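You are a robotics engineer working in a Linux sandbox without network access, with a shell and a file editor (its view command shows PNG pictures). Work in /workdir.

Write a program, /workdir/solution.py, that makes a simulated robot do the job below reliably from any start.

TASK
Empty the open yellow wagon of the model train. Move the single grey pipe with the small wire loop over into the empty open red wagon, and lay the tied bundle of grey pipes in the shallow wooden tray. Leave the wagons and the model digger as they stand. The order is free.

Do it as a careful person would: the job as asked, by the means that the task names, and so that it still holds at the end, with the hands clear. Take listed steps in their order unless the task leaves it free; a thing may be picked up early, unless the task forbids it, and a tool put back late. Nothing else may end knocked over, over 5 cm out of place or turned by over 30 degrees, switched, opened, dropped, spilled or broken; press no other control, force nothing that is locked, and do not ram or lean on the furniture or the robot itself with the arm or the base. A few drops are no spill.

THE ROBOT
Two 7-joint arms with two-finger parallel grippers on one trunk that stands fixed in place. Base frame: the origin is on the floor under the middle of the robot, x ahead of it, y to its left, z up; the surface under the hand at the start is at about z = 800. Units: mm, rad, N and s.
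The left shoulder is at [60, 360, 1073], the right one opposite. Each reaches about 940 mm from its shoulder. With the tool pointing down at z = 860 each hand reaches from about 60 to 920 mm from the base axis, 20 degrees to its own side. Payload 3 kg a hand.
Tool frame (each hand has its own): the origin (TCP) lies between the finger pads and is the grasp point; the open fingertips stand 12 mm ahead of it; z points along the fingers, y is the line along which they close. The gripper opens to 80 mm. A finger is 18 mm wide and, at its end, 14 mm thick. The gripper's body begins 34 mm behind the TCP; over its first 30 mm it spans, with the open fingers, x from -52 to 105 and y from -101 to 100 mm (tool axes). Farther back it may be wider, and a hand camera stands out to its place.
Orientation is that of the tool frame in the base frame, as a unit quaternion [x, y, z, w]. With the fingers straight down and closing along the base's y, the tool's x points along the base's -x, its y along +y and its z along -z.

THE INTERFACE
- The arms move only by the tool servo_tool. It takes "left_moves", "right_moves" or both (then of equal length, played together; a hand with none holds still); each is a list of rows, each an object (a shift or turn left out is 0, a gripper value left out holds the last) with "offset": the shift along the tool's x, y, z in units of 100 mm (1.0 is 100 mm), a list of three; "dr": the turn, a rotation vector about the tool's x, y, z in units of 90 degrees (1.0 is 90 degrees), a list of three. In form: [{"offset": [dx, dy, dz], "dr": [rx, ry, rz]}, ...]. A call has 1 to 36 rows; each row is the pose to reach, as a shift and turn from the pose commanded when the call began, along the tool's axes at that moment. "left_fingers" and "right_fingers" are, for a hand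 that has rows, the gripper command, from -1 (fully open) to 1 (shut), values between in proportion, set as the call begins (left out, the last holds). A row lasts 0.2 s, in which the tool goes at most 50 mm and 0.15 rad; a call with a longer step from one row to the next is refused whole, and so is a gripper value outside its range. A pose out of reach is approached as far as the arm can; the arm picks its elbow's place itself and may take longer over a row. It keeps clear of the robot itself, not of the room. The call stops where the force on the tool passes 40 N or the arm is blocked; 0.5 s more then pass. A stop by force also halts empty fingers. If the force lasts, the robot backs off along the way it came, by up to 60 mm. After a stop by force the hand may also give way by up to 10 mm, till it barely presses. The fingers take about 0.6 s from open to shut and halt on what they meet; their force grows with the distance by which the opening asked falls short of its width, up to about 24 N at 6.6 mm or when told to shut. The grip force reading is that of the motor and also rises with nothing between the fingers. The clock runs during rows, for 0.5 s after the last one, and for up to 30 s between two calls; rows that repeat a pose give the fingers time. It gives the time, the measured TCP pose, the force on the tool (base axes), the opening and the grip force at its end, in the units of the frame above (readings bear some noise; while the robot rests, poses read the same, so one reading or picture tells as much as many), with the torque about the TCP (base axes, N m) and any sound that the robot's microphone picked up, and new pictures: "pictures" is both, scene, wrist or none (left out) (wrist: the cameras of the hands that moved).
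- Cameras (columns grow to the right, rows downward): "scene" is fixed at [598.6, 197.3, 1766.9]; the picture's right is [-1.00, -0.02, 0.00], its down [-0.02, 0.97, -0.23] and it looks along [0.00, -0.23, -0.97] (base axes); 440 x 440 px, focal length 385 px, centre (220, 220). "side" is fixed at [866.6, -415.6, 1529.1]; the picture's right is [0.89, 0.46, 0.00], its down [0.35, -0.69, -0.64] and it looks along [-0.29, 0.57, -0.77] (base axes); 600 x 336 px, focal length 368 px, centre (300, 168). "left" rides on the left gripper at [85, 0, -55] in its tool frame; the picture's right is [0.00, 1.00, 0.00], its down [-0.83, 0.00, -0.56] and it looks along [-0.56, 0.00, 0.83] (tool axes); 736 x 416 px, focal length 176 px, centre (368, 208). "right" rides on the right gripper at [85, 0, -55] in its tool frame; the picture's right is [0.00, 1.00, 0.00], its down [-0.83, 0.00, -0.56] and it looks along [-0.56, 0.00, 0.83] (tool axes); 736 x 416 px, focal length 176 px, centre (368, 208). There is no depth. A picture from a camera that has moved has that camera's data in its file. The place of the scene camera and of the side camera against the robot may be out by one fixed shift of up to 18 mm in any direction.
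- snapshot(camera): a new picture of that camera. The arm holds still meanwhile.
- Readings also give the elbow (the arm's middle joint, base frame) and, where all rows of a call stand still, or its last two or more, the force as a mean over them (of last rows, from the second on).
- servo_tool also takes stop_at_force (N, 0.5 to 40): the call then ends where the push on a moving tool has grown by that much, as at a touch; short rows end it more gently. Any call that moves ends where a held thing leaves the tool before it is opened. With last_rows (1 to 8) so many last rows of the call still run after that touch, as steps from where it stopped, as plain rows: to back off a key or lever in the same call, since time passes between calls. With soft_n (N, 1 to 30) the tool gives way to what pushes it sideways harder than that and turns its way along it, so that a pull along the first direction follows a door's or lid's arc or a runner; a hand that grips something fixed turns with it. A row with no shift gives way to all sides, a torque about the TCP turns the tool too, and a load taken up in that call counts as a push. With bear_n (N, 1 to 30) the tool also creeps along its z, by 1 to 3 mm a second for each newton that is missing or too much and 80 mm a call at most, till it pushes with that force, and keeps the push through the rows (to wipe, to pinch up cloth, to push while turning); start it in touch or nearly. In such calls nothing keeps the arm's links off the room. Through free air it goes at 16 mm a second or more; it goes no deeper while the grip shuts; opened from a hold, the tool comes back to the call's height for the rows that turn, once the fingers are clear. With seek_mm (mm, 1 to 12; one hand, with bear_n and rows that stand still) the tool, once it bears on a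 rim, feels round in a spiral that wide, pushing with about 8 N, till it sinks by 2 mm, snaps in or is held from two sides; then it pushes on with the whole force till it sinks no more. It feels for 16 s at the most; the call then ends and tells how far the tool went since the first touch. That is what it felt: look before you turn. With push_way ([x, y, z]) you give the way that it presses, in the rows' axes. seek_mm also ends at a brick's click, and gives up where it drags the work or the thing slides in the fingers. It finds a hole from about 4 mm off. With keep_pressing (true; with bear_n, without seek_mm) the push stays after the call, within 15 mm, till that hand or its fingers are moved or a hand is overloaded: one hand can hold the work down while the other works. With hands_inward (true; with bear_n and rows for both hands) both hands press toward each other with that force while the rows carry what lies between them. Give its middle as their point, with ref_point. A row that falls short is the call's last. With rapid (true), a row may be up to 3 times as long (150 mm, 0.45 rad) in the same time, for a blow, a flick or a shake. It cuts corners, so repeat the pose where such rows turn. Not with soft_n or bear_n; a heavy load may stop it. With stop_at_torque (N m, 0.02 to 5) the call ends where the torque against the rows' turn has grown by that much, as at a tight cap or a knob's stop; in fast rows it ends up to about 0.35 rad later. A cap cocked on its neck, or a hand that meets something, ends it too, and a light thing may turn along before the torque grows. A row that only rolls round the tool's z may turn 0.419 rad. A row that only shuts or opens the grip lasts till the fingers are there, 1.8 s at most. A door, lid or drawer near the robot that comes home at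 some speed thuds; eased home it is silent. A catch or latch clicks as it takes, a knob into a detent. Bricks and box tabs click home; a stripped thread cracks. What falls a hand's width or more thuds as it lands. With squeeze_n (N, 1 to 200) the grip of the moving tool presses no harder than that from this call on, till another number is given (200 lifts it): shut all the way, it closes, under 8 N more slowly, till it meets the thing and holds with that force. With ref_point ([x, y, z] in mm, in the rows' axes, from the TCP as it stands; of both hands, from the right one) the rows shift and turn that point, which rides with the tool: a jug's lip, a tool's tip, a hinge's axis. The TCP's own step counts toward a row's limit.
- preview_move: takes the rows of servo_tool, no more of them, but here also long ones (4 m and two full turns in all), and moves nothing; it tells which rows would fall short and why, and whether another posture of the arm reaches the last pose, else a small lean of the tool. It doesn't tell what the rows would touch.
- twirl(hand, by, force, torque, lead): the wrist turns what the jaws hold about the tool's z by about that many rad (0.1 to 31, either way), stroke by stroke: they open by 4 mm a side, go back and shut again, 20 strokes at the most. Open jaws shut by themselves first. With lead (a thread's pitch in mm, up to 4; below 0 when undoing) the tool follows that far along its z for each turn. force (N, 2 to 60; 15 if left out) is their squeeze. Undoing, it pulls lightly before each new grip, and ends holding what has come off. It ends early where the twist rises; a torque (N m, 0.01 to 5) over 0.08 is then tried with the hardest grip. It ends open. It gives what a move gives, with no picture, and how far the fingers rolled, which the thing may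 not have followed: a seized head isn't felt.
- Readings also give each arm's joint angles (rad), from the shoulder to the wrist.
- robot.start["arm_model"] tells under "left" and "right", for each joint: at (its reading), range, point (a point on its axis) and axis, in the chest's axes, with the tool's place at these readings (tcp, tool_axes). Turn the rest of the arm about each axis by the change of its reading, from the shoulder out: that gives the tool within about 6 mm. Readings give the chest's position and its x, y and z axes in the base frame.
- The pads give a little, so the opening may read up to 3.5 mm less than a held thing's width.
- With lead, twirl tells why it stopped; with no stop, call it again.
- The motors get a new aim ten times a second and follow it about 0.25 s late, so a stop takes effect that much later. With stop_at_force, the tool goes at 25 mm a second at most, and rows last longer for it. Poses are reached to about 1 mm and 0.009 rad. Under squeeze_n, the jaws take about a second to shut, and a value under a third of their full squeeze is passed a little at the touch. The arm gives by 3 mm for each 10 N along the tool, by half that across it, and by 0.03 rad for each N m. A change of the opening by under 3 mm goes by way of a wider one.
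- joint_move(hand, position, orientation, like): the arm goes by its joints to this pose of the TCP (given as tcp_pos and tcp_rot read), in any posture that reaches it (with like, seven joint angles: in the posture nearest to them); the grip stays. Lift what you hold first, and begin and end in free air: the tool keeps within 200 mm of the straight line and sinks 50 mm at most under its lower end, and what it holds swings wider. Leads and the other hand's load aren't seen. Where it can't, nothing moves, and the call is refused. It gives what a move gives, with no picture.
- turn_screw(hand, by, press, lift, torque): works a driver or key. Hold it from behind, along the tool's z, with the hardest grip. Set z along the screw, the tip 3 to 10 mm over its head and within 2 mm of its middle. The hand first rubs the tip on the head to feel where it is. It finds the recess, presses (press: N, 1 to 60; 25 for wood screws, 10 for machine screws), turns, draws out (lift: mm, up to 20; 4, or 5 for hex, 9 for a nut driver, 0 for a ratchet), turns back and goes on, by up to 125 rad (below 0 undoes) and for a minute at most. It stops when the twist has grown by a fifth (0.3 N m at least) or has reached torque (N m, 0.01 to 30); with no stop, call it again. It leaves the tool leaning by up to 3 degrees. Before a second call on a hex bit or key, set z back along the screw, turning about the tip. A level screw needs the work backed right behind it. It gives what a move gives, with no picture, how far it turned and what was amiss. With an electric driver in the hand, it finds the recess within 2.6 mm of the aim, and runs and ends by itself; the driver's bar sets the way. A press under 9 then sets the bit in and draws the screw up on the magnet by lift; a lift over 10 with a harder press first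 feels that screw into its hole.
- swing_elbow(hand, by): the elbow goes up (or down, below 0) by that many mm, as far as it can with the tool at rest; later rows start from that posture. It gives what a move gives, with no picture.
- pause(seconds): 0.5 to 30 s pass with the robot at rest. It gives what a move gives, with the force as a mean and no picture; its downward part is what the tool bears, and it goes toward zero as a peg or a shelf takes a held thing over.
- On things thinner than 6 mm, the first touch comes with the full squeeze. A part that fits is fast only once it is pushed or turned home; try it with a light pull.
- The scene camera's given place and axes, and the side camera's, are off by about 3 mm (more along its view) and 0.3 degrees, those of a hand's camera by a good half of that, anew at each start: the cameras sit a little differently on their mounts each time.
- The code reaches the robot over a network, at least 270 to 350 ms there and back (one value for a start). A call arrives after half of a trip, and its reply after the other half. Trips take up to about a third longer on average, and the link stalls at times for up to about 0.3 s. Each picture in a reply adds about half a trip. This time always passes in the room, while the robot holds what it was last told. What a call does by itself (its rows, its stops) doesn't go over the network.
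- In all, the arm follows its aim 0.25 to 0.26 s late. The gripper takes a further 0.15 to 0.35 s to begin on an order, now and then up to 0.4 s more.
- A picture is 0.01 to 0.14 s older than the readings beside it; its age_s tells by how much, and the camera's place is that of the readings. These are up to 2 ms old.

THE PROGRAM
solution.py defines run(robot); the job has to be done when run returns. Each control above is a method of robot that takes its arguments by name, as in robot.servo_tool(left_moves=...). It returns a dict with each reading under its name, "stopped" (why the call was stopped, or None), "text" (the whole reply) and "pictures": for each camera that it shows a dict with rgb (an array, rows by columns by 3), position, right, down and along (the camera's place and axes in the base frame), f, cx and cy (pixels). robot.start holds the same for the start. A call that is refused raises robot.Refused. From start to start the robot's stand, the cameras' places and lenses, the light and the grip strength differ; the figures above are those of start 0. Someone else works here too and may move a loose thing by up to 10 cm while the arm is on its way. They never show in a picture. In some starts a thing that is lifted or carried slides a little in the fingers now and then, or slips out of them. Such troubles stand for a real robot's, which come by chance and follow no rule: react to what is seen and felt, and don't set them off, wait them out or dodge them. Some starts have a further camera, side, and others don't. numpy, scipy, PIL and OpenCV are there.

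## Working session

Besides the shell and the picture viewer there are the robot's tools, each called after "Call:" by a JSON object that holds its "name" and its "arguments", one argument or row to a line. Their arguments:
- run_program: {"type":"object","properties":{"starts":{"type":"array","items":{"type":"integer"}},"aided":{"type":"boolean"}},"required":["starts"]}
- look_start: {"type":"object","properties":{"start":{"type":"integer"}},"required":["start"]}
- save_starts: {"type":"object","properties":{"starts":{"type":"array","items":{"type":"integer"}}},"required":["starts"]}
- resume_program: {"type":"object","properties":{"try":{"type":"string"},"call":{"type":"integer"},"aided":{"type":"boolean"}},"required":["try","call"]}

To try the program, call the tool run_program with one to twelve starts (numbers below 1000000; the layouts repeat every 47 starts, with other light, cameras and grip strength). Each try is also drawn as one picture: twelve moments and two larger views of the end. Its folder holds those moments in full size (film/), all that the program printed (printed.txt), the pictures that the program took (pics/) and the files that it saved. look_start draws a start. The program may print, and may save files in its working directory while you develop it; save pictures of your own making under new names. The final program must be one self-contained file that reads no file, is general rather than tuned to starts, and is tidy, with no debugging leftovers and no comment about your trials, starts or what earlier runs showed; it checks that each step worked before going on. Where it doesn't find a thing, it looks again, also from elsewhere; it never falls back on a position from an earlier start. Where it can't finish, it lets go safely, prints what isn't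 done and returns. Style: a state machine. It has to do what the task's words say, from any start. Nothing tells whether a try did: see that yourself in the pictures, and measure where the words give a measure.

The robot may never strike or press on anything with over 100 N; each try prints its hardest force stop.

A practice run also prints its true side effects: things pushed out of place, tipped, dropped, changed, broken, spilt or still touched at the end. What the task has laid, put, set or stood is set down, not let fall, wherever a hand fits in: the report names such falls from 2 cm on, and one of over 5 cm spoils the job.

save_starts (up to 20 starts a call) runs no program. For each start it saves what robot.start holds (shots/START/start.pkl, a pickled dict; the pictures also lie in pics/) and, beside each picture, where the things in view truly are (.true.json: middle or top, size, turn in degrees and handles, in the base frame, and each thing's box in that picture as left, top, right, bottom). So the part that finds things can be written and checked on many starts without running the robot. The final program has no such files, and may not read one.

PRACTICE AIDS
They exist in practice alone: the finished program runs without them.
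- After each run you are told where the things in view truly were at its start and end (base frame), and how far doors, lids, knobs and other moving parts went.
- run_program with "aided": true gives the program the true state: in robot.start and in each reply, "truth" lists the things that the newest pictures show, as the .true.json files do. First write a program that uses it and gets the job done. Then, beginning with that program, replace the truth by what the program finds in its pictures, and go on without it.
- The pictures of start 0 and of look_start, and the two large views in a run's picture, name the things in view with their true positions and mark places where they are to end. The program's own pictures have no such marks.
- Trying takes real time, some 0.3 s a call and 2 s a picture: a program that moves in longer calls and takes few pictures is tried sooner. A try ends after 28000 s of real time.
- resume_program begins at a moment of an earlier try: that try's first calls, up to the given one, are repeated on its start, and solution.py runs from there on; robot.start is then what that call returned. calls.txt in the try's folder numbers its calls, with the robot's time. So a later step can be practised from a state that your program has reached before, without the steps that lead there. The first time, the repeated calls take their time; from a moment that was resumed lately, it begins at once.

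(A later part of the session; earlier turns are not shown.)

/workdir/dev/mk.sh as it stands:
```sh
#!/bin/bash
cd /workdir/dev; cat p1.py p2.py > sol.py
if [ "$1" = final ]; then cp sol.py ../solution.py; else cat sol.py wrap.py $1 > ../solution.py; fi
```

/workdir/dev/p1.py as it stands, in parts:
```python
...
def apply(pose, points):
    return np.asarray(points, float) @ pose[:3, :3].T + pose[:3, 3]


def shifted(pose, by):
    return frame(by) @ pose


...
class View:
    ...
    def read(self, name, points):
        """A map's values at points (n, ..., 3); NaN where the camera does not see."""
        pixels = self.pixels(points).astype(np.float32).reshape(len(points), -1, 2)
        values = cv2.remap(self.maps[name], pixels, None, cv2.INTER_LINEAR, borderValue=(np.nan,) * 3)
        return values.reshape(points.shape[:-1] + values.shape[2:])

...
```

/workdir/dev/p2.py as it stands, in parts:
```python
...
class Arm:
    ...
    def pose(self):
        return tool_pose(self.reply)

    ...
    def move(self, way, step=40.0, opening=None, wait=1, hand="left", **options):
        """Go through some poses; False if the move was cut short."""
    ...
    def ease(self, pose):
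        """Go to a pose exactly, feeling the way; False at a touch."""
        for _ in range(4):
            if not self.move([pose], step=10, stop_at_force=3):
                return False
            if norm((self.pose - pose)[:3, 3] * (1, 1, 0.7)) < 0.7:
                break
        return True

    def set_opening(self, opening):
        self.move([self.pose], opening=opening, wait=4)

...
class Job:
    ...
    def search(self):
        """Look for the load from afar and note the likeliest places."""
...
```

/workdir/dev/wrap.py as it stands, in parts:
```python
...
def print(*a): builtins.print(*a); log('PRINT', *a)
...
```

```bash
cd /workdir/dev && python - <<'EOF'
s=open('p2.py').read()
a=s.index("        for _ in range(4):\n            if not self.move([pose], step=10"); b=s.index("    def set_opening")
s=s[:a]+'''        for part in (0, 0.4, 0.4):
            if not self.move([shifted(pose, part * (self.pose - pose)[:3, 3])], step=10, stop_at_force=3):
                return False
            if (np.abs(apply(inv(pose), self.pose[:3, 3])) < (3, 0.5, 0.7)).all():
                break
        return True

'''+s[b:]
open('p2.py','w').write(s)
EOF
./mk.sh; cat > summ.py <<'EOF'
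import sys,glob,re,itertools
ab=dict(PARK='',SURVEY='Su',SCAN='Sc',CHOOSE='',LOCATE='L',SEARCH='SEARCH',APPROACH='A',GRIP='G',CARRY='c',LOWER='D',STAND_LOOP_UP='ROLL',RECOVER='REC',WITHDRAW='W')
for d in sorted(glob.glob(f'/workdir/runs/{sys.argv[1]}_start*'),key=lambda d:int(d.split('start')[1])):
    T=open(d+'/out.txt').read().split('\n'); seq=[]; extra=[]; last=None
    for l in T:
        w=l.split(' ')
        if w[0] in ab:
            if len(w)>2 and w[0]=='LOCATE' and w[2]!=last: last=w[2]; seq.append('|'+last[0]+':')
            seq.append(ab[w[0]])
        if 'GRASP' in l: extra.append(re.sub(r'\s+',' ',l.split('way')[0].replace('GRASP','').replace('spot','')).replace('.','').replace('180','').strip() if 0 else re.sub(r'\s+',' ',l.split('way')[0][9:]).replace('. ',' ').replace('.]',']').replace('[ ','['))
    s=''.join(k+(str(n) if n>1 else '')+' ' for k,n in ((k,len(list(g))) for k,g in itertools.groupby(x for x in seq if x)))
    f=lambda key,rx: ' '.join(re.search(rx,l).group(1) for l in T if key in l)
    print(d.split('/')[-1],s)
    print('    load',f('find_load',r'\] (-?[\d.]+)'),'| roll',f('loop_roll',r'roll (\S+)'),'| sag',max([float(x) for x in f(' sag ',r'sag (\S+)').split()] or [0]),'| cloud',f('CLOUD',r'(\d+)'),'|',*[e for e in dict.fromkeys(extra) if e.strip() not in ('[0 0 6 0 0 180] spot [0 0]','[78 0 6 0 14 180] spot [11 8]')])
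EOF
python summ.py 014
```

```text
014_start0 Su Sc |b: L A G c9 D L |p: L A G c7 D L |b: L W 
    load 1.31 1.22 1.22 1.02 1.24 | roll 0 | sag 0.5 | cloud 3179 |
014_start2 Su Sc |b: L A G c9 D L |p: L A L A G c7 D L |b: L W 
    load 1.33 1.10 1.08 1.01 0.87 1.12 | roll 0 | sag 0.5 | cloud 2819 |
```

Call:
{"name": "run_program", "arguments": {
  "starts": [3,4,5,7,10,11,14,16],
  "aided": true
}}

```text
start 3: the program ran to its end; ended at 208 s after 98 calls; force stops 0; side effects: none; picture: runs/015_start3/film.png
truly, at the start (base frame, mm): pipe with the small wire loop middle [713.0, 245.0, 871.0], turned -90.0 degrees; red wagon bed top [694.0, -76.0, 852.0], turned -90.0 degrees; tied bundle of pipes middle [677.0, 233.0, 872.0], turned -90.0 degrees; pipe tray top [450.0, -100.0, 803.0], turned -90.0 degrees; bucket link middle [720.0, -60.0, 1012.0], turned to 0.0 degrees (shut 0.0, open 80.0); lifting hook middle [708.0, -57.0, 983.0], turned to -0.0 degrees (shut 0.0, open 70.0); bucket rocker middle [732.0, -63.0, 1019.0], turned to -0.0 degrees (shut 0.0, open 80.0); digger coupler middle [727.0, -61.0, 996.0], turned to -0.0 degrees (shut 0.0, open 22.0); servo push rod middle [750.0, -82.0, 1043.0], turned to 0.0 degrees (shut 0.0, open 80.0); brown digger bucket middle [731.0, -63.0, 969.0], turned -117.0 degrees; digger stick middle [771.0, -73.0, 1053.0], turned to -0.0 degrees (shut 0.0, open 28.0); yellow wagon middle [694.0, 228.0, 840.0], turned -90.0 degrees; model yard hut middle [791.0, 264.0, 875.0], turned -90.0 degrees; red wagon middle [694.0, -75.0, 840.0], turned -90.0 degrees; digger boom middle [817.0, -84.0, 991.0], turned to 20.0 degrees (shut 0.0, open 24.0); red wagon second wheelset middle [694.0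, -138.0, 823.0], turned to 0.0 degrees (shut 0.0, open 360.0)
truly, at the end (base frame, mm): pipe with the small wire loop middle [686.0, -65.0, 871.0], turned -91.0 degrees; red wagon bed top [694.0, -77.0, 852.0], turned -90.0 degrees; tied bundle of pipes middle [451.0, -99.0, 824.0], turned -90.0 degrees; pipe tray top [450.0, -100.0, 803.0], turned -90.0 degrees; bucket link middle [720.0, -60.0, 1012.0], turned to 0.0 degrees (shut 0.0, open 80.0); yellow wagon middle [694.0, 228.0, 840.0], turned -90.0 degrees; bucket rocker middle [732.0, -63.0, 1019.0], turned to -0.0 degrees (shut 0.0, open 80.0); digger coupler middle [727.0, -61.0, 996.0], turned to -0.0 degrees (shut 0.0, open 22.0); yellow wagon coupling loop middle [694.0, 81.0, 833.0], turned to -0.0 degrees (shut 0.0, open 50.0); brown digger bucket middle [731.0, -63.0, 969.0], turned -117.0 degrees; yellow wagon first wheelset middle [694.0, 112.0, 823.0], turned to 0.1 degrees (shut 0.0, open 360.0); servo push rod middle [750.0, -82.0, 1043.0], turned to 0.0 degrees (shut 0.0, open 80.0); red wagon fourth wheelset middle [694.0, 38.0, 823.0], turned to 1.2 degrees (shut 0.0, open 360.0); pipe tray middle [450.0, -100.0, 810.0], turned -90.0 degrees; digger stick middle [771.0, -73.0, 1053.0], turned to -0.0 degrees (shut 0.0, open 28.0); green locomotive middle [694.0, -619.0, 871.0], turned -90.0 degrees
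truly, parts that move: bucket link turns from 0 (shut) to 80 (open) degrees: 0 at the start, 0 to 0 on the way, 0 at the end; lifting hook turns from 0 (shut) to 70 (open) degrees: -0 at the start, -0 to -0 on the way, -0 at the end; bucket rocker turns from 0 (shut) to 80 (open) degrees: -0 at the start, -0 to -0 on the way, -0 at the end; digger coupler turns from 0 (shut) to 22 (open) degrees: -0 at the start, -0 to -0 on the way, -0 at the end; servo push rod turns from 0 (shut) to 80 (open) degrees: 0 at the start, 0 to 0 on the way, 0 at the end; digger stick turns from 0 (shut) to 28 (open) degrees: -0 at the start, -0 to -0 on the way, -0 at the end; digger boom turns from 0 (shut) to 24 (open) degrees: 20 at the start, 20 to 20 on the way, 20 at the end; red wagon second wheelset turns from 0 (shut) to 360 (open) degrees: 0 at the start, 0 to 1.2 on the way, 1.2 at the end

start 4: the program ran to its end; ended at 214 s after 102 calls; force stops 0; side effects: none; picture: runs/015_start4/film.png
truly, at the start (base frame, mm): pipe with the small wire loop middle [713.0, 195.0, 871.0], turned -90.0 degrees; red wagon bed top [694.0, -126.0, 852.0], turned -90.0 degrees; tied bundle of pipes middle [677.0, 183.0, 872.0], turned -90.0 degrees; pipe tray top [450.0, -150.0, 803.0], turned -90.0 degrees; servo push rod middle [750.0, -132.0, 1043.0], turned to 0.0 degrees (shut 0.0, open 80.0); servo horn middle [771.0, -136.0, 1061.0], turned to -0.0 degrees (shut 0.0, open 80.0); bucket link middle [720.0, -110.0, 1012.0], turned to 0.0 degrees (shut 0.0, open 80.0); bucket rocker middle [732.0, -113.0, 1019.0], turned to -0.0 degrees (shut 0.0, open 80.0); digger coupler middle [727.0, -111.0, 996.0], turned to -0.0 degrees (shut 0.0, open 22.0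); digger stick middle [771.0, -123.0, 1053.0], turned to -0.0 degrees (shut 0.0, open 28.0); lifting hook middle [708.0, -107.0, 983.0], turned to -0.0 degrees (shut 0.0, open 70.0); brown digger bucket middle [731.0, -113.0, 969.0], turned -117.0 degrees; stick push rod middle [806.0, -130.0, 1073.0], turned to 0.0 degrees (shut 0.0, open 80.0); digger boom middle [817.0, -134.0, 991.0], turned to 20.0 degrees (shut 0.0, open 24.0); yellow wagon fourth wheelset middle [694.0, 291.0, 823.0], turned to -0.0 degrees (shut 0.0, open 360.0); red wagon coupling loop middle [694.0, -272.0, 833.0], turned to -0.0 degrees (shut 0.0, open 50.0)
truly, at the end (base frame, mm): pipe with the small wire loop middle [696.0, -119.0, 871.0], turned -90.0 degrees; red wagon bed top [694.0, -127.0, 852.0], turned -90.0 degrees; tied bundle of pipes middle [452.0, -150.0, 824.0], turned -90.0 degrees; pipe tray top [450.0, -150.0, 803.0], turned -90.0 degrees; yellow wagon middle [694.0, 178.0, 840.0], turned -90.0 degrees; yellow wagon first wheelset middle [694.0, 62.0, 823.0], turned to 0.0 degrees (shut 0.0, open 360.0); bucket link middle [720.0, -110.0, 1012.0], turned to 0.0 degrees (shut 0.0, open 80.0); bucket rocker middle [732.0, -113.0, 1019.0], turned to -0.0 degrees (shut 0.0, open 80.0); digger coupler middle [727.0, -111.0, 996.0], turned to -0.0 degrees (shut 0.0, open 22.0); brown digger bucket middle [731.0, -113.0, 969.0], turned -117.0 degrees; red wagon fourth wheelset middle [694.0, -12.0, 823.0], turned to 1.3 degrees (shut 0.0, open 360.0); servo push rod middle [750.0, -132.0, 1043.0], turned to 0.0 degrees (shut 0.0, open 80.0); model yard hut middle [791.0, 214.0, 875.0], turned -90.0 degrees; pipe tray middle [450.0, -150.0, 810.0], turned -90.0 degrees;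 digger stick middle [771.0, -123.0, 1053.0], turned to -0.0 degrees (shut 0.0, open 28.0); green locomotive middle [694.0, -669.0, 871.0], turned -90.0 degrees
truly, parts that move: servo push rod turns from 0 (shut) to 80 (open) degrees: 0 at the start, 0 to 0 on the way, 0 at the end; servo horn turns from 0 (shut) to 80 (open) degrees: -0 at the start, -0 to -0 on the way, -0 at the end; bucket link turns from 0 (shut) to 80 (open) degrees: 0 at the start, 0 to 0 on the way, 0 at the end; bucket rocker turns from 0 (shut) to 80 (open) degrees: -0 at the start, -0 to -0 on the way, -0 at the end; digger coupler turns from 0 (shut) to 22 (open) degrees: -0 at the start, -0 to -0 on the way, -0 at the end; digger stick turns from 0 (shut) to 28 (open) degrees: -0 at the start, -0 to -0 on the way, -0 at the end; lifting hook turns from 0 (shut) to 70 (open) degrees: -0 at the start, -0 to -0 on the way, -0 at the end; stick push rod turns from 0 (shut) to 80 (open) degrees: 0 at the start, 0 to 0 on the way, 0 at the end

start 5: the program ran to its end; ended at 217 s after 106 calls; force stops 0; side effects: none; picture: runs/015_start5/film.png
truly, at the start (base frame, mm): pipe with the small wire loop middle [663.0, 195.0, 871.0], turned -90.0 degrees; red wagon bed top [644.0, -126.0, 852.0], turned -90.0 degrees; tied bundle of pipes middle [627.0, 183.0, 872.0], turned -90.0 degrees; pipe tray top [400.0, -150.0, 803.0], turned -90.0 degrees; bucket link middle [670.0, -110.0, 1012.0], turned to 0.0 degrees (shut 0.0, open 80.0); lifting hook middle [658.0, -107.0, 983.0], turned to -0.0 degrees (shut 0.0, open 70.0); bucket rocker middle [682.0, -113.0, 1019.0], turned to -0.0 degrees (shut 0.0, open 80.0); servo push rod middle [700.0, -132.0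, 1043.0], turned to 0.0 degrees (shut 0.0, open 80.0); digger coupler middle [677.0, -111.0, 996.0], turned to -0.0 degrees (shut 0.0, open 22.0); brown digger bucket middle [681.0, -113.0, 969.0], turned -117.0 degrees; servo horn middle [721.0, -136.0, 1061.0], turned to -0.0 degrees (shut 0.0, open 80.0); digger stick middle [721.0, -123.0, 1053.0], turned to -0.0 degrees (shut 0.0, open 28.0); stick push rod middle [756.0, -130.0, 1073.0], turned to 0.0 degrees (shut 0.0, open 80.0); digger boom middle [767.0, -134.0, 991.0], turned to 20.0 degrees (shut 0.0, open 24.0); red wagon middle [644.0, -125.0, 840.0], turned -90.0 degrees; red wagon coupling loop middle [644.0, -271.0, 833.0], turned to -0.0 degrees (shut 0.0, open 50.0)
truly, at the end (base frame, mm): pipe with the small wire loop middle [635.0, -115.0, 871.0], turned -89.0 degrees; red wagon bed top [644.0, -126.0, 852.0], turned -90.0 degrees; tied bundle of pipes middle [400.0, -149.0, 824.0], turned -89.0 degrees; pipe tray top [400.0, -150.0, 803.0], turned -90.0 degrees; yellow wagon middle [644.0, 180.0, 840.0], turned -90.0 degrees; yellow wagon first wheelset middle [644.0, 64.0, 823.0], turned to -8.3 degrees (shut 0.0, open 360.0); yellow wagon coupling loop middle [644.0, 33.0, 833.0], turned to -0.0 degrees (shut 0.0, open 50.0); bucket link middle [670.0, -110.0, 1012.0], turned to 0.0 degrees (shut 0.0, open 80.0); bucket rocker middle [682.0, -113.0, 1019.0], turned to -0.0 degrees (shut 0.0, open 80.0); digger coupler middle [677.0, -111.0, 996.0], turned to -0.0 degrees (shut 0.0, open 22.0); brown digger bucket middle [681.0, -113.0, 969.0], turned -117.0 degrees; red wagon fourth wheelset middle [644.0, -12.0, 823.0], turned to 0.4 degrees (shut 0.0, open 360.0); model yard hut middle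 [741.0, 214.0, 875.0], turned -90.0 degrees; servo push rod middle [700.0, -132.0, 1043.0], turned to 0.0 degrees (shut 0.0, open 80.0); digger stick middle [721.0, -123.0, 1053.0], turned to -0.0 degrees (shut 0.0, open 28.0); green locomotive middle [644.0, -669.0, 871.0], turned -90.0 degrees
truly, parts that move: bucket link turns from 0 (shut) to 80 (open) degrees: 0 at the start, 0 to 0 on the way, 0 at the end; lifting hook turns from 0 (shut) to 70 (open) degrees: -0 at the start, -0 to -0 on the way, -0 at the end; bucket rocker turns from 0 (shut) to 80 (open) degrees: -0 at the start, -0 to -0 on the way, -0 at the end; servo push rod turns from 0 (shut) to 80 (open) degrees: 0 at the start, 0 to 0 on the way, 0 at the end; digger coupler turns from 0 (shut) to 22 (open) degrees: -0 at the start, -0 to -0 on the way, -0 at the end; servo horn turns from 0 (shut) to 80 (open) degrees: -0 at the start, -0 to -0 on the way, -0 at the end; digger stick turns from 0 (shut) to 28 (open) degrees: -0 at the start, -0 to -0 on the way, -0 at the end; stick push rod turns from 0 (shut) to 80 (open) degrees: 0 at the start, 0 to 0 on the way, 0 at the end

start 7: the program ran to its end; ended at 326 s after 135 calls; force stops 0; side effects: none; picture: runs/015_start7/film.png
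truly, at the start (base frame, mm): pipe with the small wire loop middle [763.0, 195.0, 871.0], turned -90.0 degrees; red wagon bed top [744.0, -126.0, 852.0], turned -90.0 degrees; tied bundle of pipes middle [727.0, 183.0, 872.0], turned -90.0 degrees; pipe tray top [500.0, -150.0, 803.0], turned -90.0 degrees; servo push rod middle [800.0, -132.0, 1043.0], turned to 0.0 degrees (shut 0.0, open 80.0); bucket link middle [770.0, -110.0, 1012.0], turned to 0.0 degrees (shut 0.0, open 80.0); bucket rocker middle [782.0, -113.0, 1019.0], turned to -0.0 degrees (shut 0.0, open 80.0); lifting hook middle [758.0, -107.0, 983.0], turned to -0.0 degrees (shut 0.0, open 70.0); digger coupler middle [777.0, -111.0, 996.0], turned to -0.0 degrees (shut 0.0, open 22.0); yellow wagon fourth wheelset middle [744.0, 291.0, 823.0], turned to -0.0 degrees (shut 0.0, open 360.0); digger stick middle [821.0, -123.0, 1053.0], turned to -0.0 degrees (shut 0.0, open 28.0); yellow wagon third wheelset middle [744.0, 239.0, 823.0], turned to -0.0 degrees (shut 0.0, open 360.0); brown digger bucket middle [781.0, -113.0, 969.0], turned -117.0 degrees; yellow wagon middle [744.0, 178.0, 840.0], turned -90.0 degrees; red wagon coupling loop middle [744.0, -272.0, 833.0], turned to -0.0 degrees (shut 0.0, open 50.0); red wagon first wheelset middle [744.0, -241.0, 823.0], turned to 0.0 degrees (shut 0.0, open 360.0)
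truly, at the end (base frame, mm): pipe with the small wire loop middle [735.0, -115.0, 871.0], turned -90.0 degrees; red wagon bed top [744.0, -126.0, 852.0], turned -90.0 degrees; tied bundle of pipes middle [501.0, -149.0, 824.0], turned -90.0 degrees; pipe tray top [500.0, -150.0, 803.0], turned -90.0 degrees; yellow wagon middle [744.0, 178.0, 840.0], turned -90.0 degrees; yellow wagon first wheelset middle [744.0, 62.0, 823.0], turned to 0.0 degrees (shut 0.0, open 360.0); yellow wagon third wheelset middle [744.0, 239.0, 823.0], turned to -0.0 degrees (shut 0.0, open 360.0); bucket link middle [770.0, -110.0, 1012.0], turned to 0.0 degrees (shut 0.0, open 80.0); pipe tray middle [500.0, -150.0, 810.0], turned -90.0 degrees; digger coupler middle [777.0, -111.0, 996.0], turned to -0.0 degrees (shut 0.0, open 22.0); bucket rocker middle [782.0, -113.0, 1019.0], turned to -0.0 degrees (shut 0.0, open 80.0); brown digger bucket middle [781.0, -113.0, 969.0], turned -117.0 degrees; red wagon fourth wheelset middle [744.0, -12.0, 823.0], turned to -0.0 degrees (shut 0.0, open 360.0)
truly, parts that move: servo push rod turns from 0 (shut) to 80 (open) degrees: 0 at the start, 0 to 0 on the way, 0 at the end; bucket link turns from 0 (shut) to 80 (open) degrees: 0 at the start, 0 to 0 on the way, 0 at the end; bucket rocker turns from 0 (shut) to 80 (open) degrees: -0 at the start, -0 to -0 on the way, -0 at the end; lifting hook turns from 0 (shut) to 70 (open) degrees: -0 at the start, -0 to -0 on the way, -0 at the end; digger coupler turns from 0 (shut) to 22 (open) degrees: -0 at the start, -0 to -0 on the way, -0 at the end; yellow wagon fourth wheelset turns from 0 (shut) to 360 (open) degrees: -0 at the start, -0 to 0.1 on the way, 0.1 at the end; digger stick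 turns from 0 (shut) to 28 (open) degrees: -0 at the start, -0 to -0 on the way, -0 at the end; yellow wagon third wheelset turns from 0 (shut) to 360 (open) degrees: -0 at the start, -0 to -0 on the way, -0 at the end

start 10: the program ran to its end; ended at 208 s after 102 calls; force stops 0; side effects: none; picture: runs/015_start10/film.png
truly, at the start (base frame, mm): pipe with the small wire loop middle [713.0, 195.0, 871.0], turned -90.0 degrees; red wagon bed top [694.0, -126.0, 852.0], turned -90.0 degrees; tied bundle of pipes middle [677.0, 183.0, 872.0], turned -90.0 degrees; pipe tray top [450.0, -150.0, 803.0], turned -90.0 degrees; bucket link middle [720.0, -110.0, 1012.0], turned to 0.0 degrees (shut 0.0, open 80.0); servo push rod middle [750.0, -132.0, 1043.0], turned to 0.0 degrees (shut 0.0, open 80.0); bucket rocker middle [732.0, -113.0, 1019.0], turned to -0.0 degrees (shut 0.0, open 80.0); lifting hook middle [708.0, -107.0, 983.0], turned to -0.0 degrees (shut 0.0, open 70.0); digger coupler middle [727.0, -111.0, 996.0], turned to -0.0 degrees (shut 0.0, open 22.0); digger stick middle [771.0, -123.0, 1053.0], turned to -0.0 degrees (shut 0.0, open 28.0); brown digger bucket middle [731.0, -113.0, 969.0], turned -117.0 degrees; digger boom middle [817.0, -134.0, 991.0], turned to 20.0 degrees (shut 0.0, open 24.0); yellow wagon middle [694.0, 178.0, 840.0], turned -90.0 degrees; red wagon middle [694.0, -125.0, 840.0], turned -90.0 degrees; model yard hut middle [791.0, 214.0, 875.0], turned -90.0 degrees; red wagon first wheelset middle [694.0, -241.0, 823.0], turned to 0.0 degrees (shut 0.0, open 360.0)
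truly, at the end (base frame, mm): pipe with the small wire loop middle [684.0, -117.0, 871.0], turned -89.0 degrees; red wagon bed top [694.0, -127.0, 852.0], turned -90.0 degrees; tied bundle of pipes middle [450.0, -151.0, 824.0], turned -90.0 degrees; pipe tray top [450.0, -150.0, 803.0], turned -90.0 degrees; yellow wagon middle [694.0, 178.0, 840.0], turned -90.0 degrees; yellow wagon third wheelset middle [694.0, 239.0, 823.0], turned to 0.3 degrees (shut 0.0, open 360.0); yellow wagon first wheelset middle [694.0, 62.0, 823.0], turned to 0.3 degrees (shut 0.0, open 360.0); bucket link middle [720.0, -110.0, 1012.0], turned to 0.0 degrees (shut 0.0, open 80.0); bucket rocker middle [732.0, -113.0, 1019.0], turned to -0.0 degrees (shut 0.0, open 80.0); digger coupler middle [727.0, -111.0, 996.0], turned to -0.0 degrees (shut 0.0, open 22.0); brown digger bucket middle [731.0, -113.0, 969.0], turned -117.0 degrees; red wagon fourth wheelset middle [694.0, -13.0, 823.0], turned to 1.8 degrees (shut 0.0, open 360.0); servo push rod middle [750.0, -132.0, 1043.0], turned to 0.0 degrees (shut 0.0, open 80.0); model yard hut middle [791.0, 214.0, 875.0], turned -90.0 degrees; pipe tray middle [450.0, -150.0, 810.0], turned -90.0 degrees; green locomotive middle [694.0, -669.0, 871.0], turned -90.0 degrees
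truly, parts that move: bucket link turns from 0 (shut) to 80 (open) degrees: 0 at the start, 0 to 0 on the way, 0 at the end; servo push rod turns from 0 (shut) to 80 (open) degrees: 0 at the start, 0 to 0 on the way, 0 at the end; bucket rocker turns from 0 (shut) to 80 (open) degrees: -0 at the start, -0 to -0 on the way, -0 at the end; lifting hook turns from 0 (shut) to 70 (open) degrees: -0 at the start, -0 to -0 on the way, -0 at the end; digger coupler turns from 0 (shut) to 22 (open) degrees: -0 at the start, -0 to -0 on the way, -0 at the end; digger stick turns from 0 (shut) to 28 (open) degrees: -0 at the start, -0 to -0 on the way, -0 at the end; digger boom turns from 0 (shut) to 24 (open) degrees: 20 at the start, 20 to 20 on the way, 20 at the end; red wagon first wheelset turns from 0 (shut) to 360 (open) degrees: 0 at the start, 0 to 1.8 on the way, 1.8 at the end

start 11: the program ran to its end; ended at 292 s after 123 calls; force stops 0; side effects: none; picture: runs/015_start11/film.png
truly, at the start (base frame, mm): pipe with the small wire loop middle [663.0, 195.0, 871.0], turned -90.0 degrees; red wagon bed top [644.0, -126.0, 852.0], turned -90.0 degrees; tied bundle of pipes middle [627.0, 183.0, 872.0], turned -90.0 degrees; pipe tray top [400.0, -150.0, 803.0], turned -90.0 degrees; servo push rod middle [700.0, -132.0, 1043.0], turned to 0.0 degrees (shut 0.0, open 80.0); bucket link middle [670.0, -110.0, 1012.0], turned to 0.0 degrees (shut 0.0, open 80.0); bucket rocker middle [682.0, -113.0, 1019.0], turned to -0.0 degrees (shut 0.0, open 80.0); servo horn middle [721.0, -136.0, 1061.0], turned to -0.0 degrees (shut 0.0, open 80.0); digger stick middle [721.0, -123.0, 1053.0], turned to -0.0 degrees (shut 0.0, open 28.0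); digger coupler middle [677.0, -111.0, 996.0], turned to -0.0 degrees (shut 0.0, open 22.0); lifting hook middle [658.0, -107.0, 983.0], turned to -0.0 degrees (shut 0.0, open 70.0); brown digger bucket middle [681.0, -113.0, 969.0], turned -117.0 degrees; digger boom middle [767.0, -134.0, 991.0], turned to 20.0 degrees (shut 0.0, open 24.0); yellow wagon middle [644.0, 178.0, 840.0], turned -90.0 degrees; red wagon middle [644.0, -125.0, 840.0], turned -90.0 degrees; model yard hut middle [741.0, 214.0, 875.0], turned -90.0 degrees
truly, at the end (base frame, mm): pipe with the small wire loop middle [636.0, -117.0, 871.0], turned -90.0 degrees; red wagon bed top [644.0, -125.0, 852.0], turned -90.0 degrees; tied bundle of pipes middle [402.0, -149.0, 824.0], turned -89.0 degrees; pipe tray top [400.0, -150.0, 803.0], turned -90.0 degrees; yellow wagon middle [644.0, 176.0, 840.0], turned -90.0 degrees; yellow wagon first wheelset middle [644.0, 60.0, 823.0], turned to 7.9 degrees (shut 0.0, open 360.0); yellow wagon coupling loop middle [644.0, 30.0, 833.0], turned to -0.0 degrees (shut 0.0, open 50.0); bucket link middle [671.0, -110.0, 1010.0], turned to 0.0 degrees (shut 0.0, open 80.0); bucket rocker middle [683.0, -113.0, 1018.0], turned to -0.1 degrees (shut 0.0, open 80.0); digger coupler middle [678.0, -111.0, 995.0], turned to -0.1 degrees (shut 0.0, open 22.0); brown digger bucket middle [683.0, -113.0, 968.0], turned -117.0 degrees; red wagon fourth wheelset middle [644.0, -11.0, 823.0], turned to -3.7 degrees (shut 0.0, open 360.0); model yard hut middle [741.0, 214.0, 875.0], turned -90.0 degrees; servo push rod middle [701.0, -132.0, 1042.0], turned to 0.1 degrees (shut 0.0, open 80.0); digger stick middle [721.0, -123.0, 1052.0], turned to -1.0 degrees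 (shut 0.0, open 28.0); green locomotive middle [644.0, -669.0, 871.0], turned -90.0 degrees
truly, parts that move: servo push rod turns from 0 (shut) to 80 (open) degrees: 0 at the start, 0 to 0.1 on the way, 0.1 at the end; bucket link turns from 0 (shut) to 80 (open) degrees: 0 at the start, 0 to 0 on the way, 0 at the end; bucket rocker turns from 0 (shut) to 80 (open) degrees: -0 at the start, -0.1 to -0 on the way, -0.1 at the end; servo horn turns from 0 (shut) to 80 (open) degrees: -0 at the start, -0.1 to -0 on the way, -0.1 at the end; digger stick turns from 0 (shut) to 28 (open) degrees: -0 at the start, -1 to -0 on the way, -1 at the end; digger coupler turns from 0 (shut) to 22 (open) degrees: -0 at the start, -0.1 to -0 on the way, -0.1 at the end; lifting hook turns from 0 (shut) to 70 (open) degrees: -0 at the start, -0 to -0 on the way, -0 at the end; digger boom turns from 0 (shut) to 24 (open) degrees: 20 at the start, 20 to 20 on the way, 20 at the end
Trouble: the tied bundle slipped out of the fingers.

start 14: the program ran to its end; ended at 240 s after 110 calls; force stops 0; side effects: none; picture: runs/015_start14/film.png
truly, at the start (base frame, mm): pipe with the small wire loop middle [663.0, 245.0, 871.0], turned -90.0 degrees; red wagon bed top [644.0, -76.0, 852.0], turned -90.0 degrees; tied bundle of pipes middle [627.0, 233.0, 872.0], turned -90.0 degrees; pipe tray top [400.0, -100.0, 803.0], turned -90.0 degrees; servo push rod middle [700.0, -82.0, 1043.0], turned to 0.0 degrees (shut 0.0, open 80.0); bucket rocker middle [682.0, -63.0, 1019.0], turned to -0.0 degrees (shut 0.0, open 80.0); bucket link middle [670.0, -60.0, 1012.0], turned to 0.0 degrees (shut 0.0, open 80.0); digger coupler middle [677.0, -61.0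, 996.0], turned to -0.0 degrees (shut 0.0, open 22.0); digger stick middle [721.0, -73.0, 1053.0], turned to -0.0 degrees (shut 0.0, open 28.0); lifting hook middle [658.0, -57.0, 983.0], turned to -0.0 degrees (shut 0.0, open 70.0); brown digger bucket middle [681.0, -63.0, 969.0], turned -117.0 degrees; digger boom middle [767.0, -84.0, 991.0], turned to 20.0 degrees (shut 0.0, open 24.0); red wagon coupling loop middle [644.0, -221.0, 833.0], turned to -0.0 degrees (shut 0.0, open 50.0); red wagon first wheelset middle [644.0, -191.0, 823.0], turned to 0.0 degrees (shut 0.0, open 360.0); red wagon middle [644.0, -75.0, 840.0], turned -90.0 degrees; yellow wagon middle [644.0, 228.0, 840.0], turned -90.0 degrees
truly, at the end (base frame, mm): pipe with the small wire loop middle [635.0, -71.0, 871.0], turned -89.0 degrees; red wagon bed top [644.0, -76.0, 852.0], turned -90.0 degrees; tied bundle of pipes middle [401.0, -101.0, 824.0], turned -89.0 degrees; pipe tray top [400.0, -100.0, 803.0], turned -90.0 degrees; bucket link middle [670.0, -60.0, 1012.0], turned to 0.0 degrees (shut 0.0, open 80.0); bucket rocker middle [682.0, -63.0, 1019.0], turned to -0.0 degrees (shut 0.0, open 80.0); digger coupler middle [677.0, -61.0, 996.0], turned to -0.0 degrees (shut 0.0, open 22.0); yellow wagon middle [644.0, 228.0, 840.0], turned -90.0 degrees; brown digger bucket middle [681.0, -63.0, 969.0], turned -117.0 degrees; yellow wagon coupling loop middle [644.0, 81.0, 833.0], turned to -0.0 degrees (shut 0.0, open 50.0); yellow wagon first wheelset middle [644.0, 112.0, 823.0], turned to 0.3 degrees (shut 0.0, open 360.0); servo push rod middle [700.0, -82.0, 1043.0], turned to 0.0 degrees (shut 0.0, open 80.0); digger stick middle [721.0, -73.0, 1053.0], turned to -0.0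 degrees (shut 0.0, open 28.0); red wagon fourth wheelset middle [644.0, 38.0, 823.0], turned to 0.3 degrees (shut 0.0, open 360.0); green locomotive middle [644.0, -619.0, 871.0], turned -90.0 degrees; red wagon third wheelset middle [644.0, -14.0, 823.0], turned to 0.3 degrees (shut 0.0, open 360.0)
truly, parts that move: servo push rod turns from 0 (shut) to 80 (open) degrees: 0 at the start, 0 to 0 on the way, 0 at the end; bucket rocker turns from 0 (shut) to 80 (open) degrees: -0 at the start, -0 to -0 on the way, -0 at the end; bucket link turns from 0 (shut) to 80 (open) degrees: 0 at the start, 0 to 0 on the way, 0 at the end; digger coupler turns from 0 (shut) to 22 (open) degrees: -0 at the start, -0 to -0 on the way, -0 at the end; digger stick turns from 0 (shut) to 28 (open) degrees: -0 at the start, -0 to -0 on the way, -0 at the end; lifting hook turns from 0 (shut) to 70 (open) degrees: -0 at the start, -0 to -0 on the way, -0 at the end; digger boom turns from 0 (shut) to 24 (open) degrees: 20 at the start, 20 to 20 on the way, 20 at the end; red wagon coupling loop turns from 0 (shut) to 50 (open) degrees: -0 at the start, -0 to -0 on the way, -0 at the end
Trouble: the tied bundle slipped out of the fingers.

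start 16: the program ran to its end; ended at 209 s after 104 calls; force stops 0; side effects: none; picture: runs/015_start16/film.png
truly, at the start (base frame, mm): pipe with the small wire loop middle [713.0, 195.0, 871.0], turned -90.0 degrees; red wagon bed top [694.0, -126.0, 852.0], turned -90.0 degrees; tied bundle of pipes middle [677.0, 183.0, 872.0], turned -90.0 degrees; pipe tray top [450.0, -150.0, 803.0], turned -90.0 degrees; bucket link middle [720.0, -110.0, 1012.0], turned to 0.0 degrees (shut 0.0, open 80.0); lifting hook middle [708.0, -107.0, 983.0], turned to -0.0 degrees (shut 0.0, open 70.0); bucket rocker middle [732.0, -113.0, 1019.0], turned to -0.0 degrees (shut 0.0, open 80.0); digger coupler middle [727.0, -111.0, 996.0], turned to -0.0 degrees (shut 0.0, open 22.0); servo push rod middle [750.0, -132.0, 1043.0], turned to 0.0 degrees (shut 0.0, open 80.0); brown digger bucket middle [731.0, -113.0, 969.0], turned -117.0 degrees; digger stick middle [771.0, -123.0, 1053.0], turned to -0.0 degrees (shut 0.0, open 28.0); yellow wagon middle [694.0, 178.0, 840.0], turned -90.0 degrees; red wagon middle [694.0, -125.0, 840.0], turned -90.0 degrees; red wagon coupling loop middle [694.0, -272.0, 833.0], turned to -0.0 degrees (shut 0.0, open 50.0); red wagon first wheelset middle [694.0, -241.0, 823.0], turned to 0.0 degrees (shut 0.0, open 360.0); pipe tray middle [450.0, -150.0, 810.0], turned -90.0 degrees
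truly, at the end (base frame, mm): pipe with the small wire loop middle [686.0, -115.0, 871.0], turned -90.0 degrees; red wagon bed top [694.0, -127.0, 852.0], turned -90.0 degrees; tied bundle of pipes middle [451.0, -149.0, 824.0], turned -90.0 degrees; pipe tray top [450.0, -150.0, 803.0], turned -90.0 degrees; yellow wagon middle [694.0, 178.0, 840.0], turned -90.0 degrees; yellow wagon first wheelset middle [694.0, 62.0, 823.0], turned to 0.1 degrees (shut 0.0, open 360.0); yellow wagon coupling loop middle [694.0, 31.0, 833.0], turned to -0.0 degrees (shut 0.0, open 50.0); bucket link middle [720.0, -110.0, 1012.0], turned to 0.0 degrees (shut 0.0, open 80.0); bucket rocker middle [732.0, -113.0, 1019.0], turned to -0.0 degrees (shut 0.0, open 80.0); digger coupler middle [727.0, -111.0, 996.0], turned to -0.0 degrees (shut 0.0, open 22.0); brown digger bucket middle [731.0, -113.0, 969.0], turned -117.0 degrees; red wagon fourth wheelset middle [694.0, -13.0, 823.0], turned to 1.6 degrees (shut 0.0, open 360.0); servo push rod middle [750.0, -132.0, 1043.0], turned to 0.0 degrees (shut 0.0, open 80.0); model yard hut middle [791.0, 214.0, 875.0], turned -90.0 degrees; pipe tray middle [450.0, -150.0, 810.0], turned -90.0 degrees; digger stick middle [771.0, -123.0, 1053.0], turned to -0.0 degrees (shut 0.0, open 28.0)
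truly, parts that move: bucket link turns from 0 (shut) to 80 (open) degrees: 0 at the start, 0 to 0 on the way, 0 at the end; lifting hook turns from 0 (shut) to 70 (open) degrees: -0 at the start, -0 to -0 on the way, -0 at the end; bucket rocker turns from 0 (shut) to 80 (open) degrees: -0 at the start, -0 to -0 on the way, -0 at the end; digger coupler turns from 0 (shut) to 22 (open) degrees: -0 at the start, -0 to -0 on the way, -0 at the end; servo push rod turns from 0 (shut) to 80 (open) degrees: 0 at the start, 0 to 0 on the way, 0 at the end; digger stick turns from 0 (shut) to 28 (open) degrees: -0 at the start, -0 to -0 on the way, -0 at the end; red wagon coupling loop turns from 0 (shut) to 50 (open) degrees: -0 at the start, -0 to -0 on the way, -0 at the end; red wagon first wheelset turns from 0 (shut) to 360 (open) degrees: 0 at the start, 0 to 1.6 on the way, 1.6 at the end
```

```bash
cd /workdir/dev && python summ.py 015 && grep -n "TRUTH.*\(digger\|bucket\)" ../runs/015_start11/out.txt | head -5
```

```text
015_start3 Su Sc |b: L A G c9 D L |p: L A G c7 D L |b: L W 
    load 1.25 1.16 1.18 0.98 1.15 | roll 0 | sag 0.75 | cloud 3077 |
015_start4 Su Sc |b: L A G c9 D L |p: L A G c7 D L |b: L W 
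    load 1.28 1.18 1.16 0.95 1.19 | roll 0 | sag 0.0 | cloud 3033 | [78 0 6 0 14 180] spot [11 0] 
015_start5 Su Sc |b: L A G c9 D L |p: L A G c7 D L |b: L W 
    load 1.28 1.11 1.15 0.95 1.12 | roll 0 | sag 1.0 | cloud 3560 |
015_start7 Su Sc |b: L A G c9 D L |p: L A L A L A L A L A L A G c7 D L |b: L W 
    load 1.29 1.22 1.16 1.15 1.14 1.15 1.16 1.14 1.00 1.21 | roll 0 | sag 3.5 | cloud 2947 |
015_start10 Su Sc |b: L A G c9 D L |p: L A G c7 D L |b: L W 
    load 1.32 1.14 1.24 1.06 1.15 | roll 0 | sag 1.75 | cloud 3191 |
015_start11 Su Sc |b: L A G c REC L A G c9 D L |p: L A L A G c7 D L |b: L W 
    load 1.28 1.30 1.22 1.22 1.16 1.02 1.21 | roll 0 | sag 19.75 | cloud 3540 | [78 0.8 7.5 -1.5 13.9 173.8] spot [11 8] 
015_start14 Su Sc |b: L A G c3 REC L A G c7 D L |p: L A G c7 D L |b: L W 
    load 1.26 0.95 1.04 1.07 0.88 1.07 | roll 0 | sag 2.25 | cloud 2717 | [-20 0.6 6 0 0 174 ] spot [0 0]  [78 0 6 0 14 180] spot [6 8] 
015_start16 Su Sc |b: L A G c9 D L |p: L A G c7 D L |b: L W 
    load 1.33 1.20 1.19 1.02 1.19 | roll 0 | sag 1.0 | cloud 2677 |
```

```bash
cd /workdir/runs && awk '/^LOCATE looped/{p=1} p' 015_start11/out.txt | grep -v KNOWN | grep -v " look " | grep -v "^CARRY" | cut -c1-150 | tr -s ' ' | sed 's/ F\[.*\]//' | head -60
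```

```text
LOCATE looped pipe
 77 move t152.6 [ 687.5 176.4 987.3 89.7 0.1 -179.8] o80.0 g0.1 
 79 move t155.6 [606.7 177.4 986.6 89.7 -0. 179.8] o80.0 g0.0 
 find_box yellow [646.1 175.9 -89.7] 0.64 0.31
 find_load [663.8 193.8 863.3 -89.9 -1.2 0. ] 1.22 1.22 1.22 1.13 1.13 1.13
APPROACH looped pipe
 81 move t179.2 [663.3 269.6 918.4 88.8 14.3 174. ] o30.5 g0.0 
 TRUTH pipe with the small wire loop [663.0, 164.0, 871.0] -90.0 0
 TRUTH yellow wagon [644.0, 176.0, 840.0] -90.0 0
 GRASP [ 78. 0.8 7.5 -1.5 13.9 173.8] spot [11. 8.] way [662.9 272.4 914.1] [662.9 272.1 886.1] [662.9 272. 878.1] [642.9 271.9 878.1] [646
CHOOSE looped pipe
LOCATE looped pipe
 83 move t182.4 [686.3 195.2 996.3 90.2 -0.1 179.9] o80.0 g0.0 
 85 move t185.2 [623.6 195.1 995.4 89.8 0.2 180. ] o80.0 g0.2 
 find_box yellow [646.8 175. -90. ] 0.57 0.26
 find_load [664.4 161.6 861.6 -89.7 -1.3 -0. ] 1.16 1.16 1.16 1.07 1.07 1.07
APPROACH looped pipe
 87 move t218.2 [664.9 239.7 912. 89.1 14.5 173.9] o30.5 g0.0 
 GRASP [ 78. 0.8 7.5 -1.5 13.9 173.8] spot [11. 8.] way [663.2 240.1 914.1] [663.2 239.8 886.1] [663.2 239.8 878.1] [635.2 239.6 878.1] [639
GRIP looped pipe
 89 moveG t221.8 [663.5 241.4 887.1 88.7 14.7 173.9] o30.5 g0.0 
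 90 moveG t223.2 [663.5 240.5 887.3 88.7 14.6 173.9] o30.5 g0.0 
 91 moveG t224.5 [662.6 239.5 887.5 88.9 14.3 173.6] o30.5 g0.0 
 92 moveG t225.9 [663.1 240.2 877.8 88.9 14.3 173.6] o30.5 g0.2 
 93 moveG t228.1 [635.9 239.5 879.7 88.7 14.4 173.9] o30.5 g0.0 
 TRUTH pipe with the small wire loop [654.0, 164.0, 871.0] -83.0 0
 94 moveG t229.5 [635.3 240.1 878.4 89.1 14.7 173.9] o30.5 g0.1 
 95 moveG t231.1 [639.7 239.7 868.5 88.6 14.7 173.8] o30.5 g0.0 stopped in row 3 (left hand): the force on the tool changed by a
 96 move t233.2 [639.7 239.7 868.5 88.6 14.7 173.8] o18.8 g42.9 
 TRUTH pipe with the small wire loop [642.0, 164.0, 872.0] -90.0 7
 97 move t235.4 [639.5 240. 902.9 88.6 14.7 173.8] o18.9 g43.5 
 TRUTH pipe with the small wire loop [642.0, 164.0, 904.0] -90.0 9
 sag 1.0
 99 move t238.4 [640. 195.3 904.1 88.5 19.5 173.7] o18.7 g43.2 
 TRUTH pipe with the small wire loop [642.0, 120.0, 912.0] -90.0 10
 sag 1.0
 101 move t241.4 [640.6 132.9 905.1 87.9 19.5 173.7] o19.1 g42.9 
 TRUTH pipe with the small wire loop [642.0, 57.0, 913.0] -90.0 10
 sag 19.5
 103 move t244.6 [636.8 111.7 927.3 87.9 37.7 173.3] o19.1 g42.8 
 TRUTH pipe with the small wire loop [639.0, 42.0, 958.0] -90.0 24
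 sag 18.75
 105 move t247.6 [640.3 47.5 925.4 87.7 35.3 173. ] o19.1 g42.7 
 TRUTH pipe with the small wire loop [642.0, -23.0, 953.0] -90.0 21
 sag 18.75
 107 move t250.6 [638.6 -15.6 921.9 87.8 33.3 173.4] o19.1 g43.0 
 TRUTH pipe with the small wire loop [640.0, -87.0, 947.0] -90.0 20
 sag 19.75
 109 move t253.2 [637.4 -39. 920.6 87.7 33.8 173.2] o19.1 g42.7 
 TRUTH pipe with the small wire loop [639.0, -110.0, 947.0] -90.0 20
 sag 19.75
 find_box red [ 645.6 -133.5 -90.1] 0.59 0.59
LOWER looped pipe
 111 moveG t257.4 [639. -40.7 884.9 88. 13.6 173.5] o19.1 g42.9 
 TRUTH pipe with the small wire loop [641.0, -117.0, 885.0] -90.0 9
 112 moveG t259.7 [637.7 -41.3 872.1 88. 14.1 173.5] o19.1 g42.6 stopped in row 7 (left hand): the force on the tool changed by
 TRUTH pipe with the small wire loop [639.0, -117.0, 873.0] -90.0 9
 113 move t262.0 [637.8 -40.9 872.1 88. 14.1 173.5] o30.1 g0.1 
 TRUTH pipe with the small wire loop [636.0, -117.0, 871.0] -90.0 0
 114 move t264.1 [632.5 -28.4 925.4 88. 14.1 173.5] o30.1 g0.1 
```

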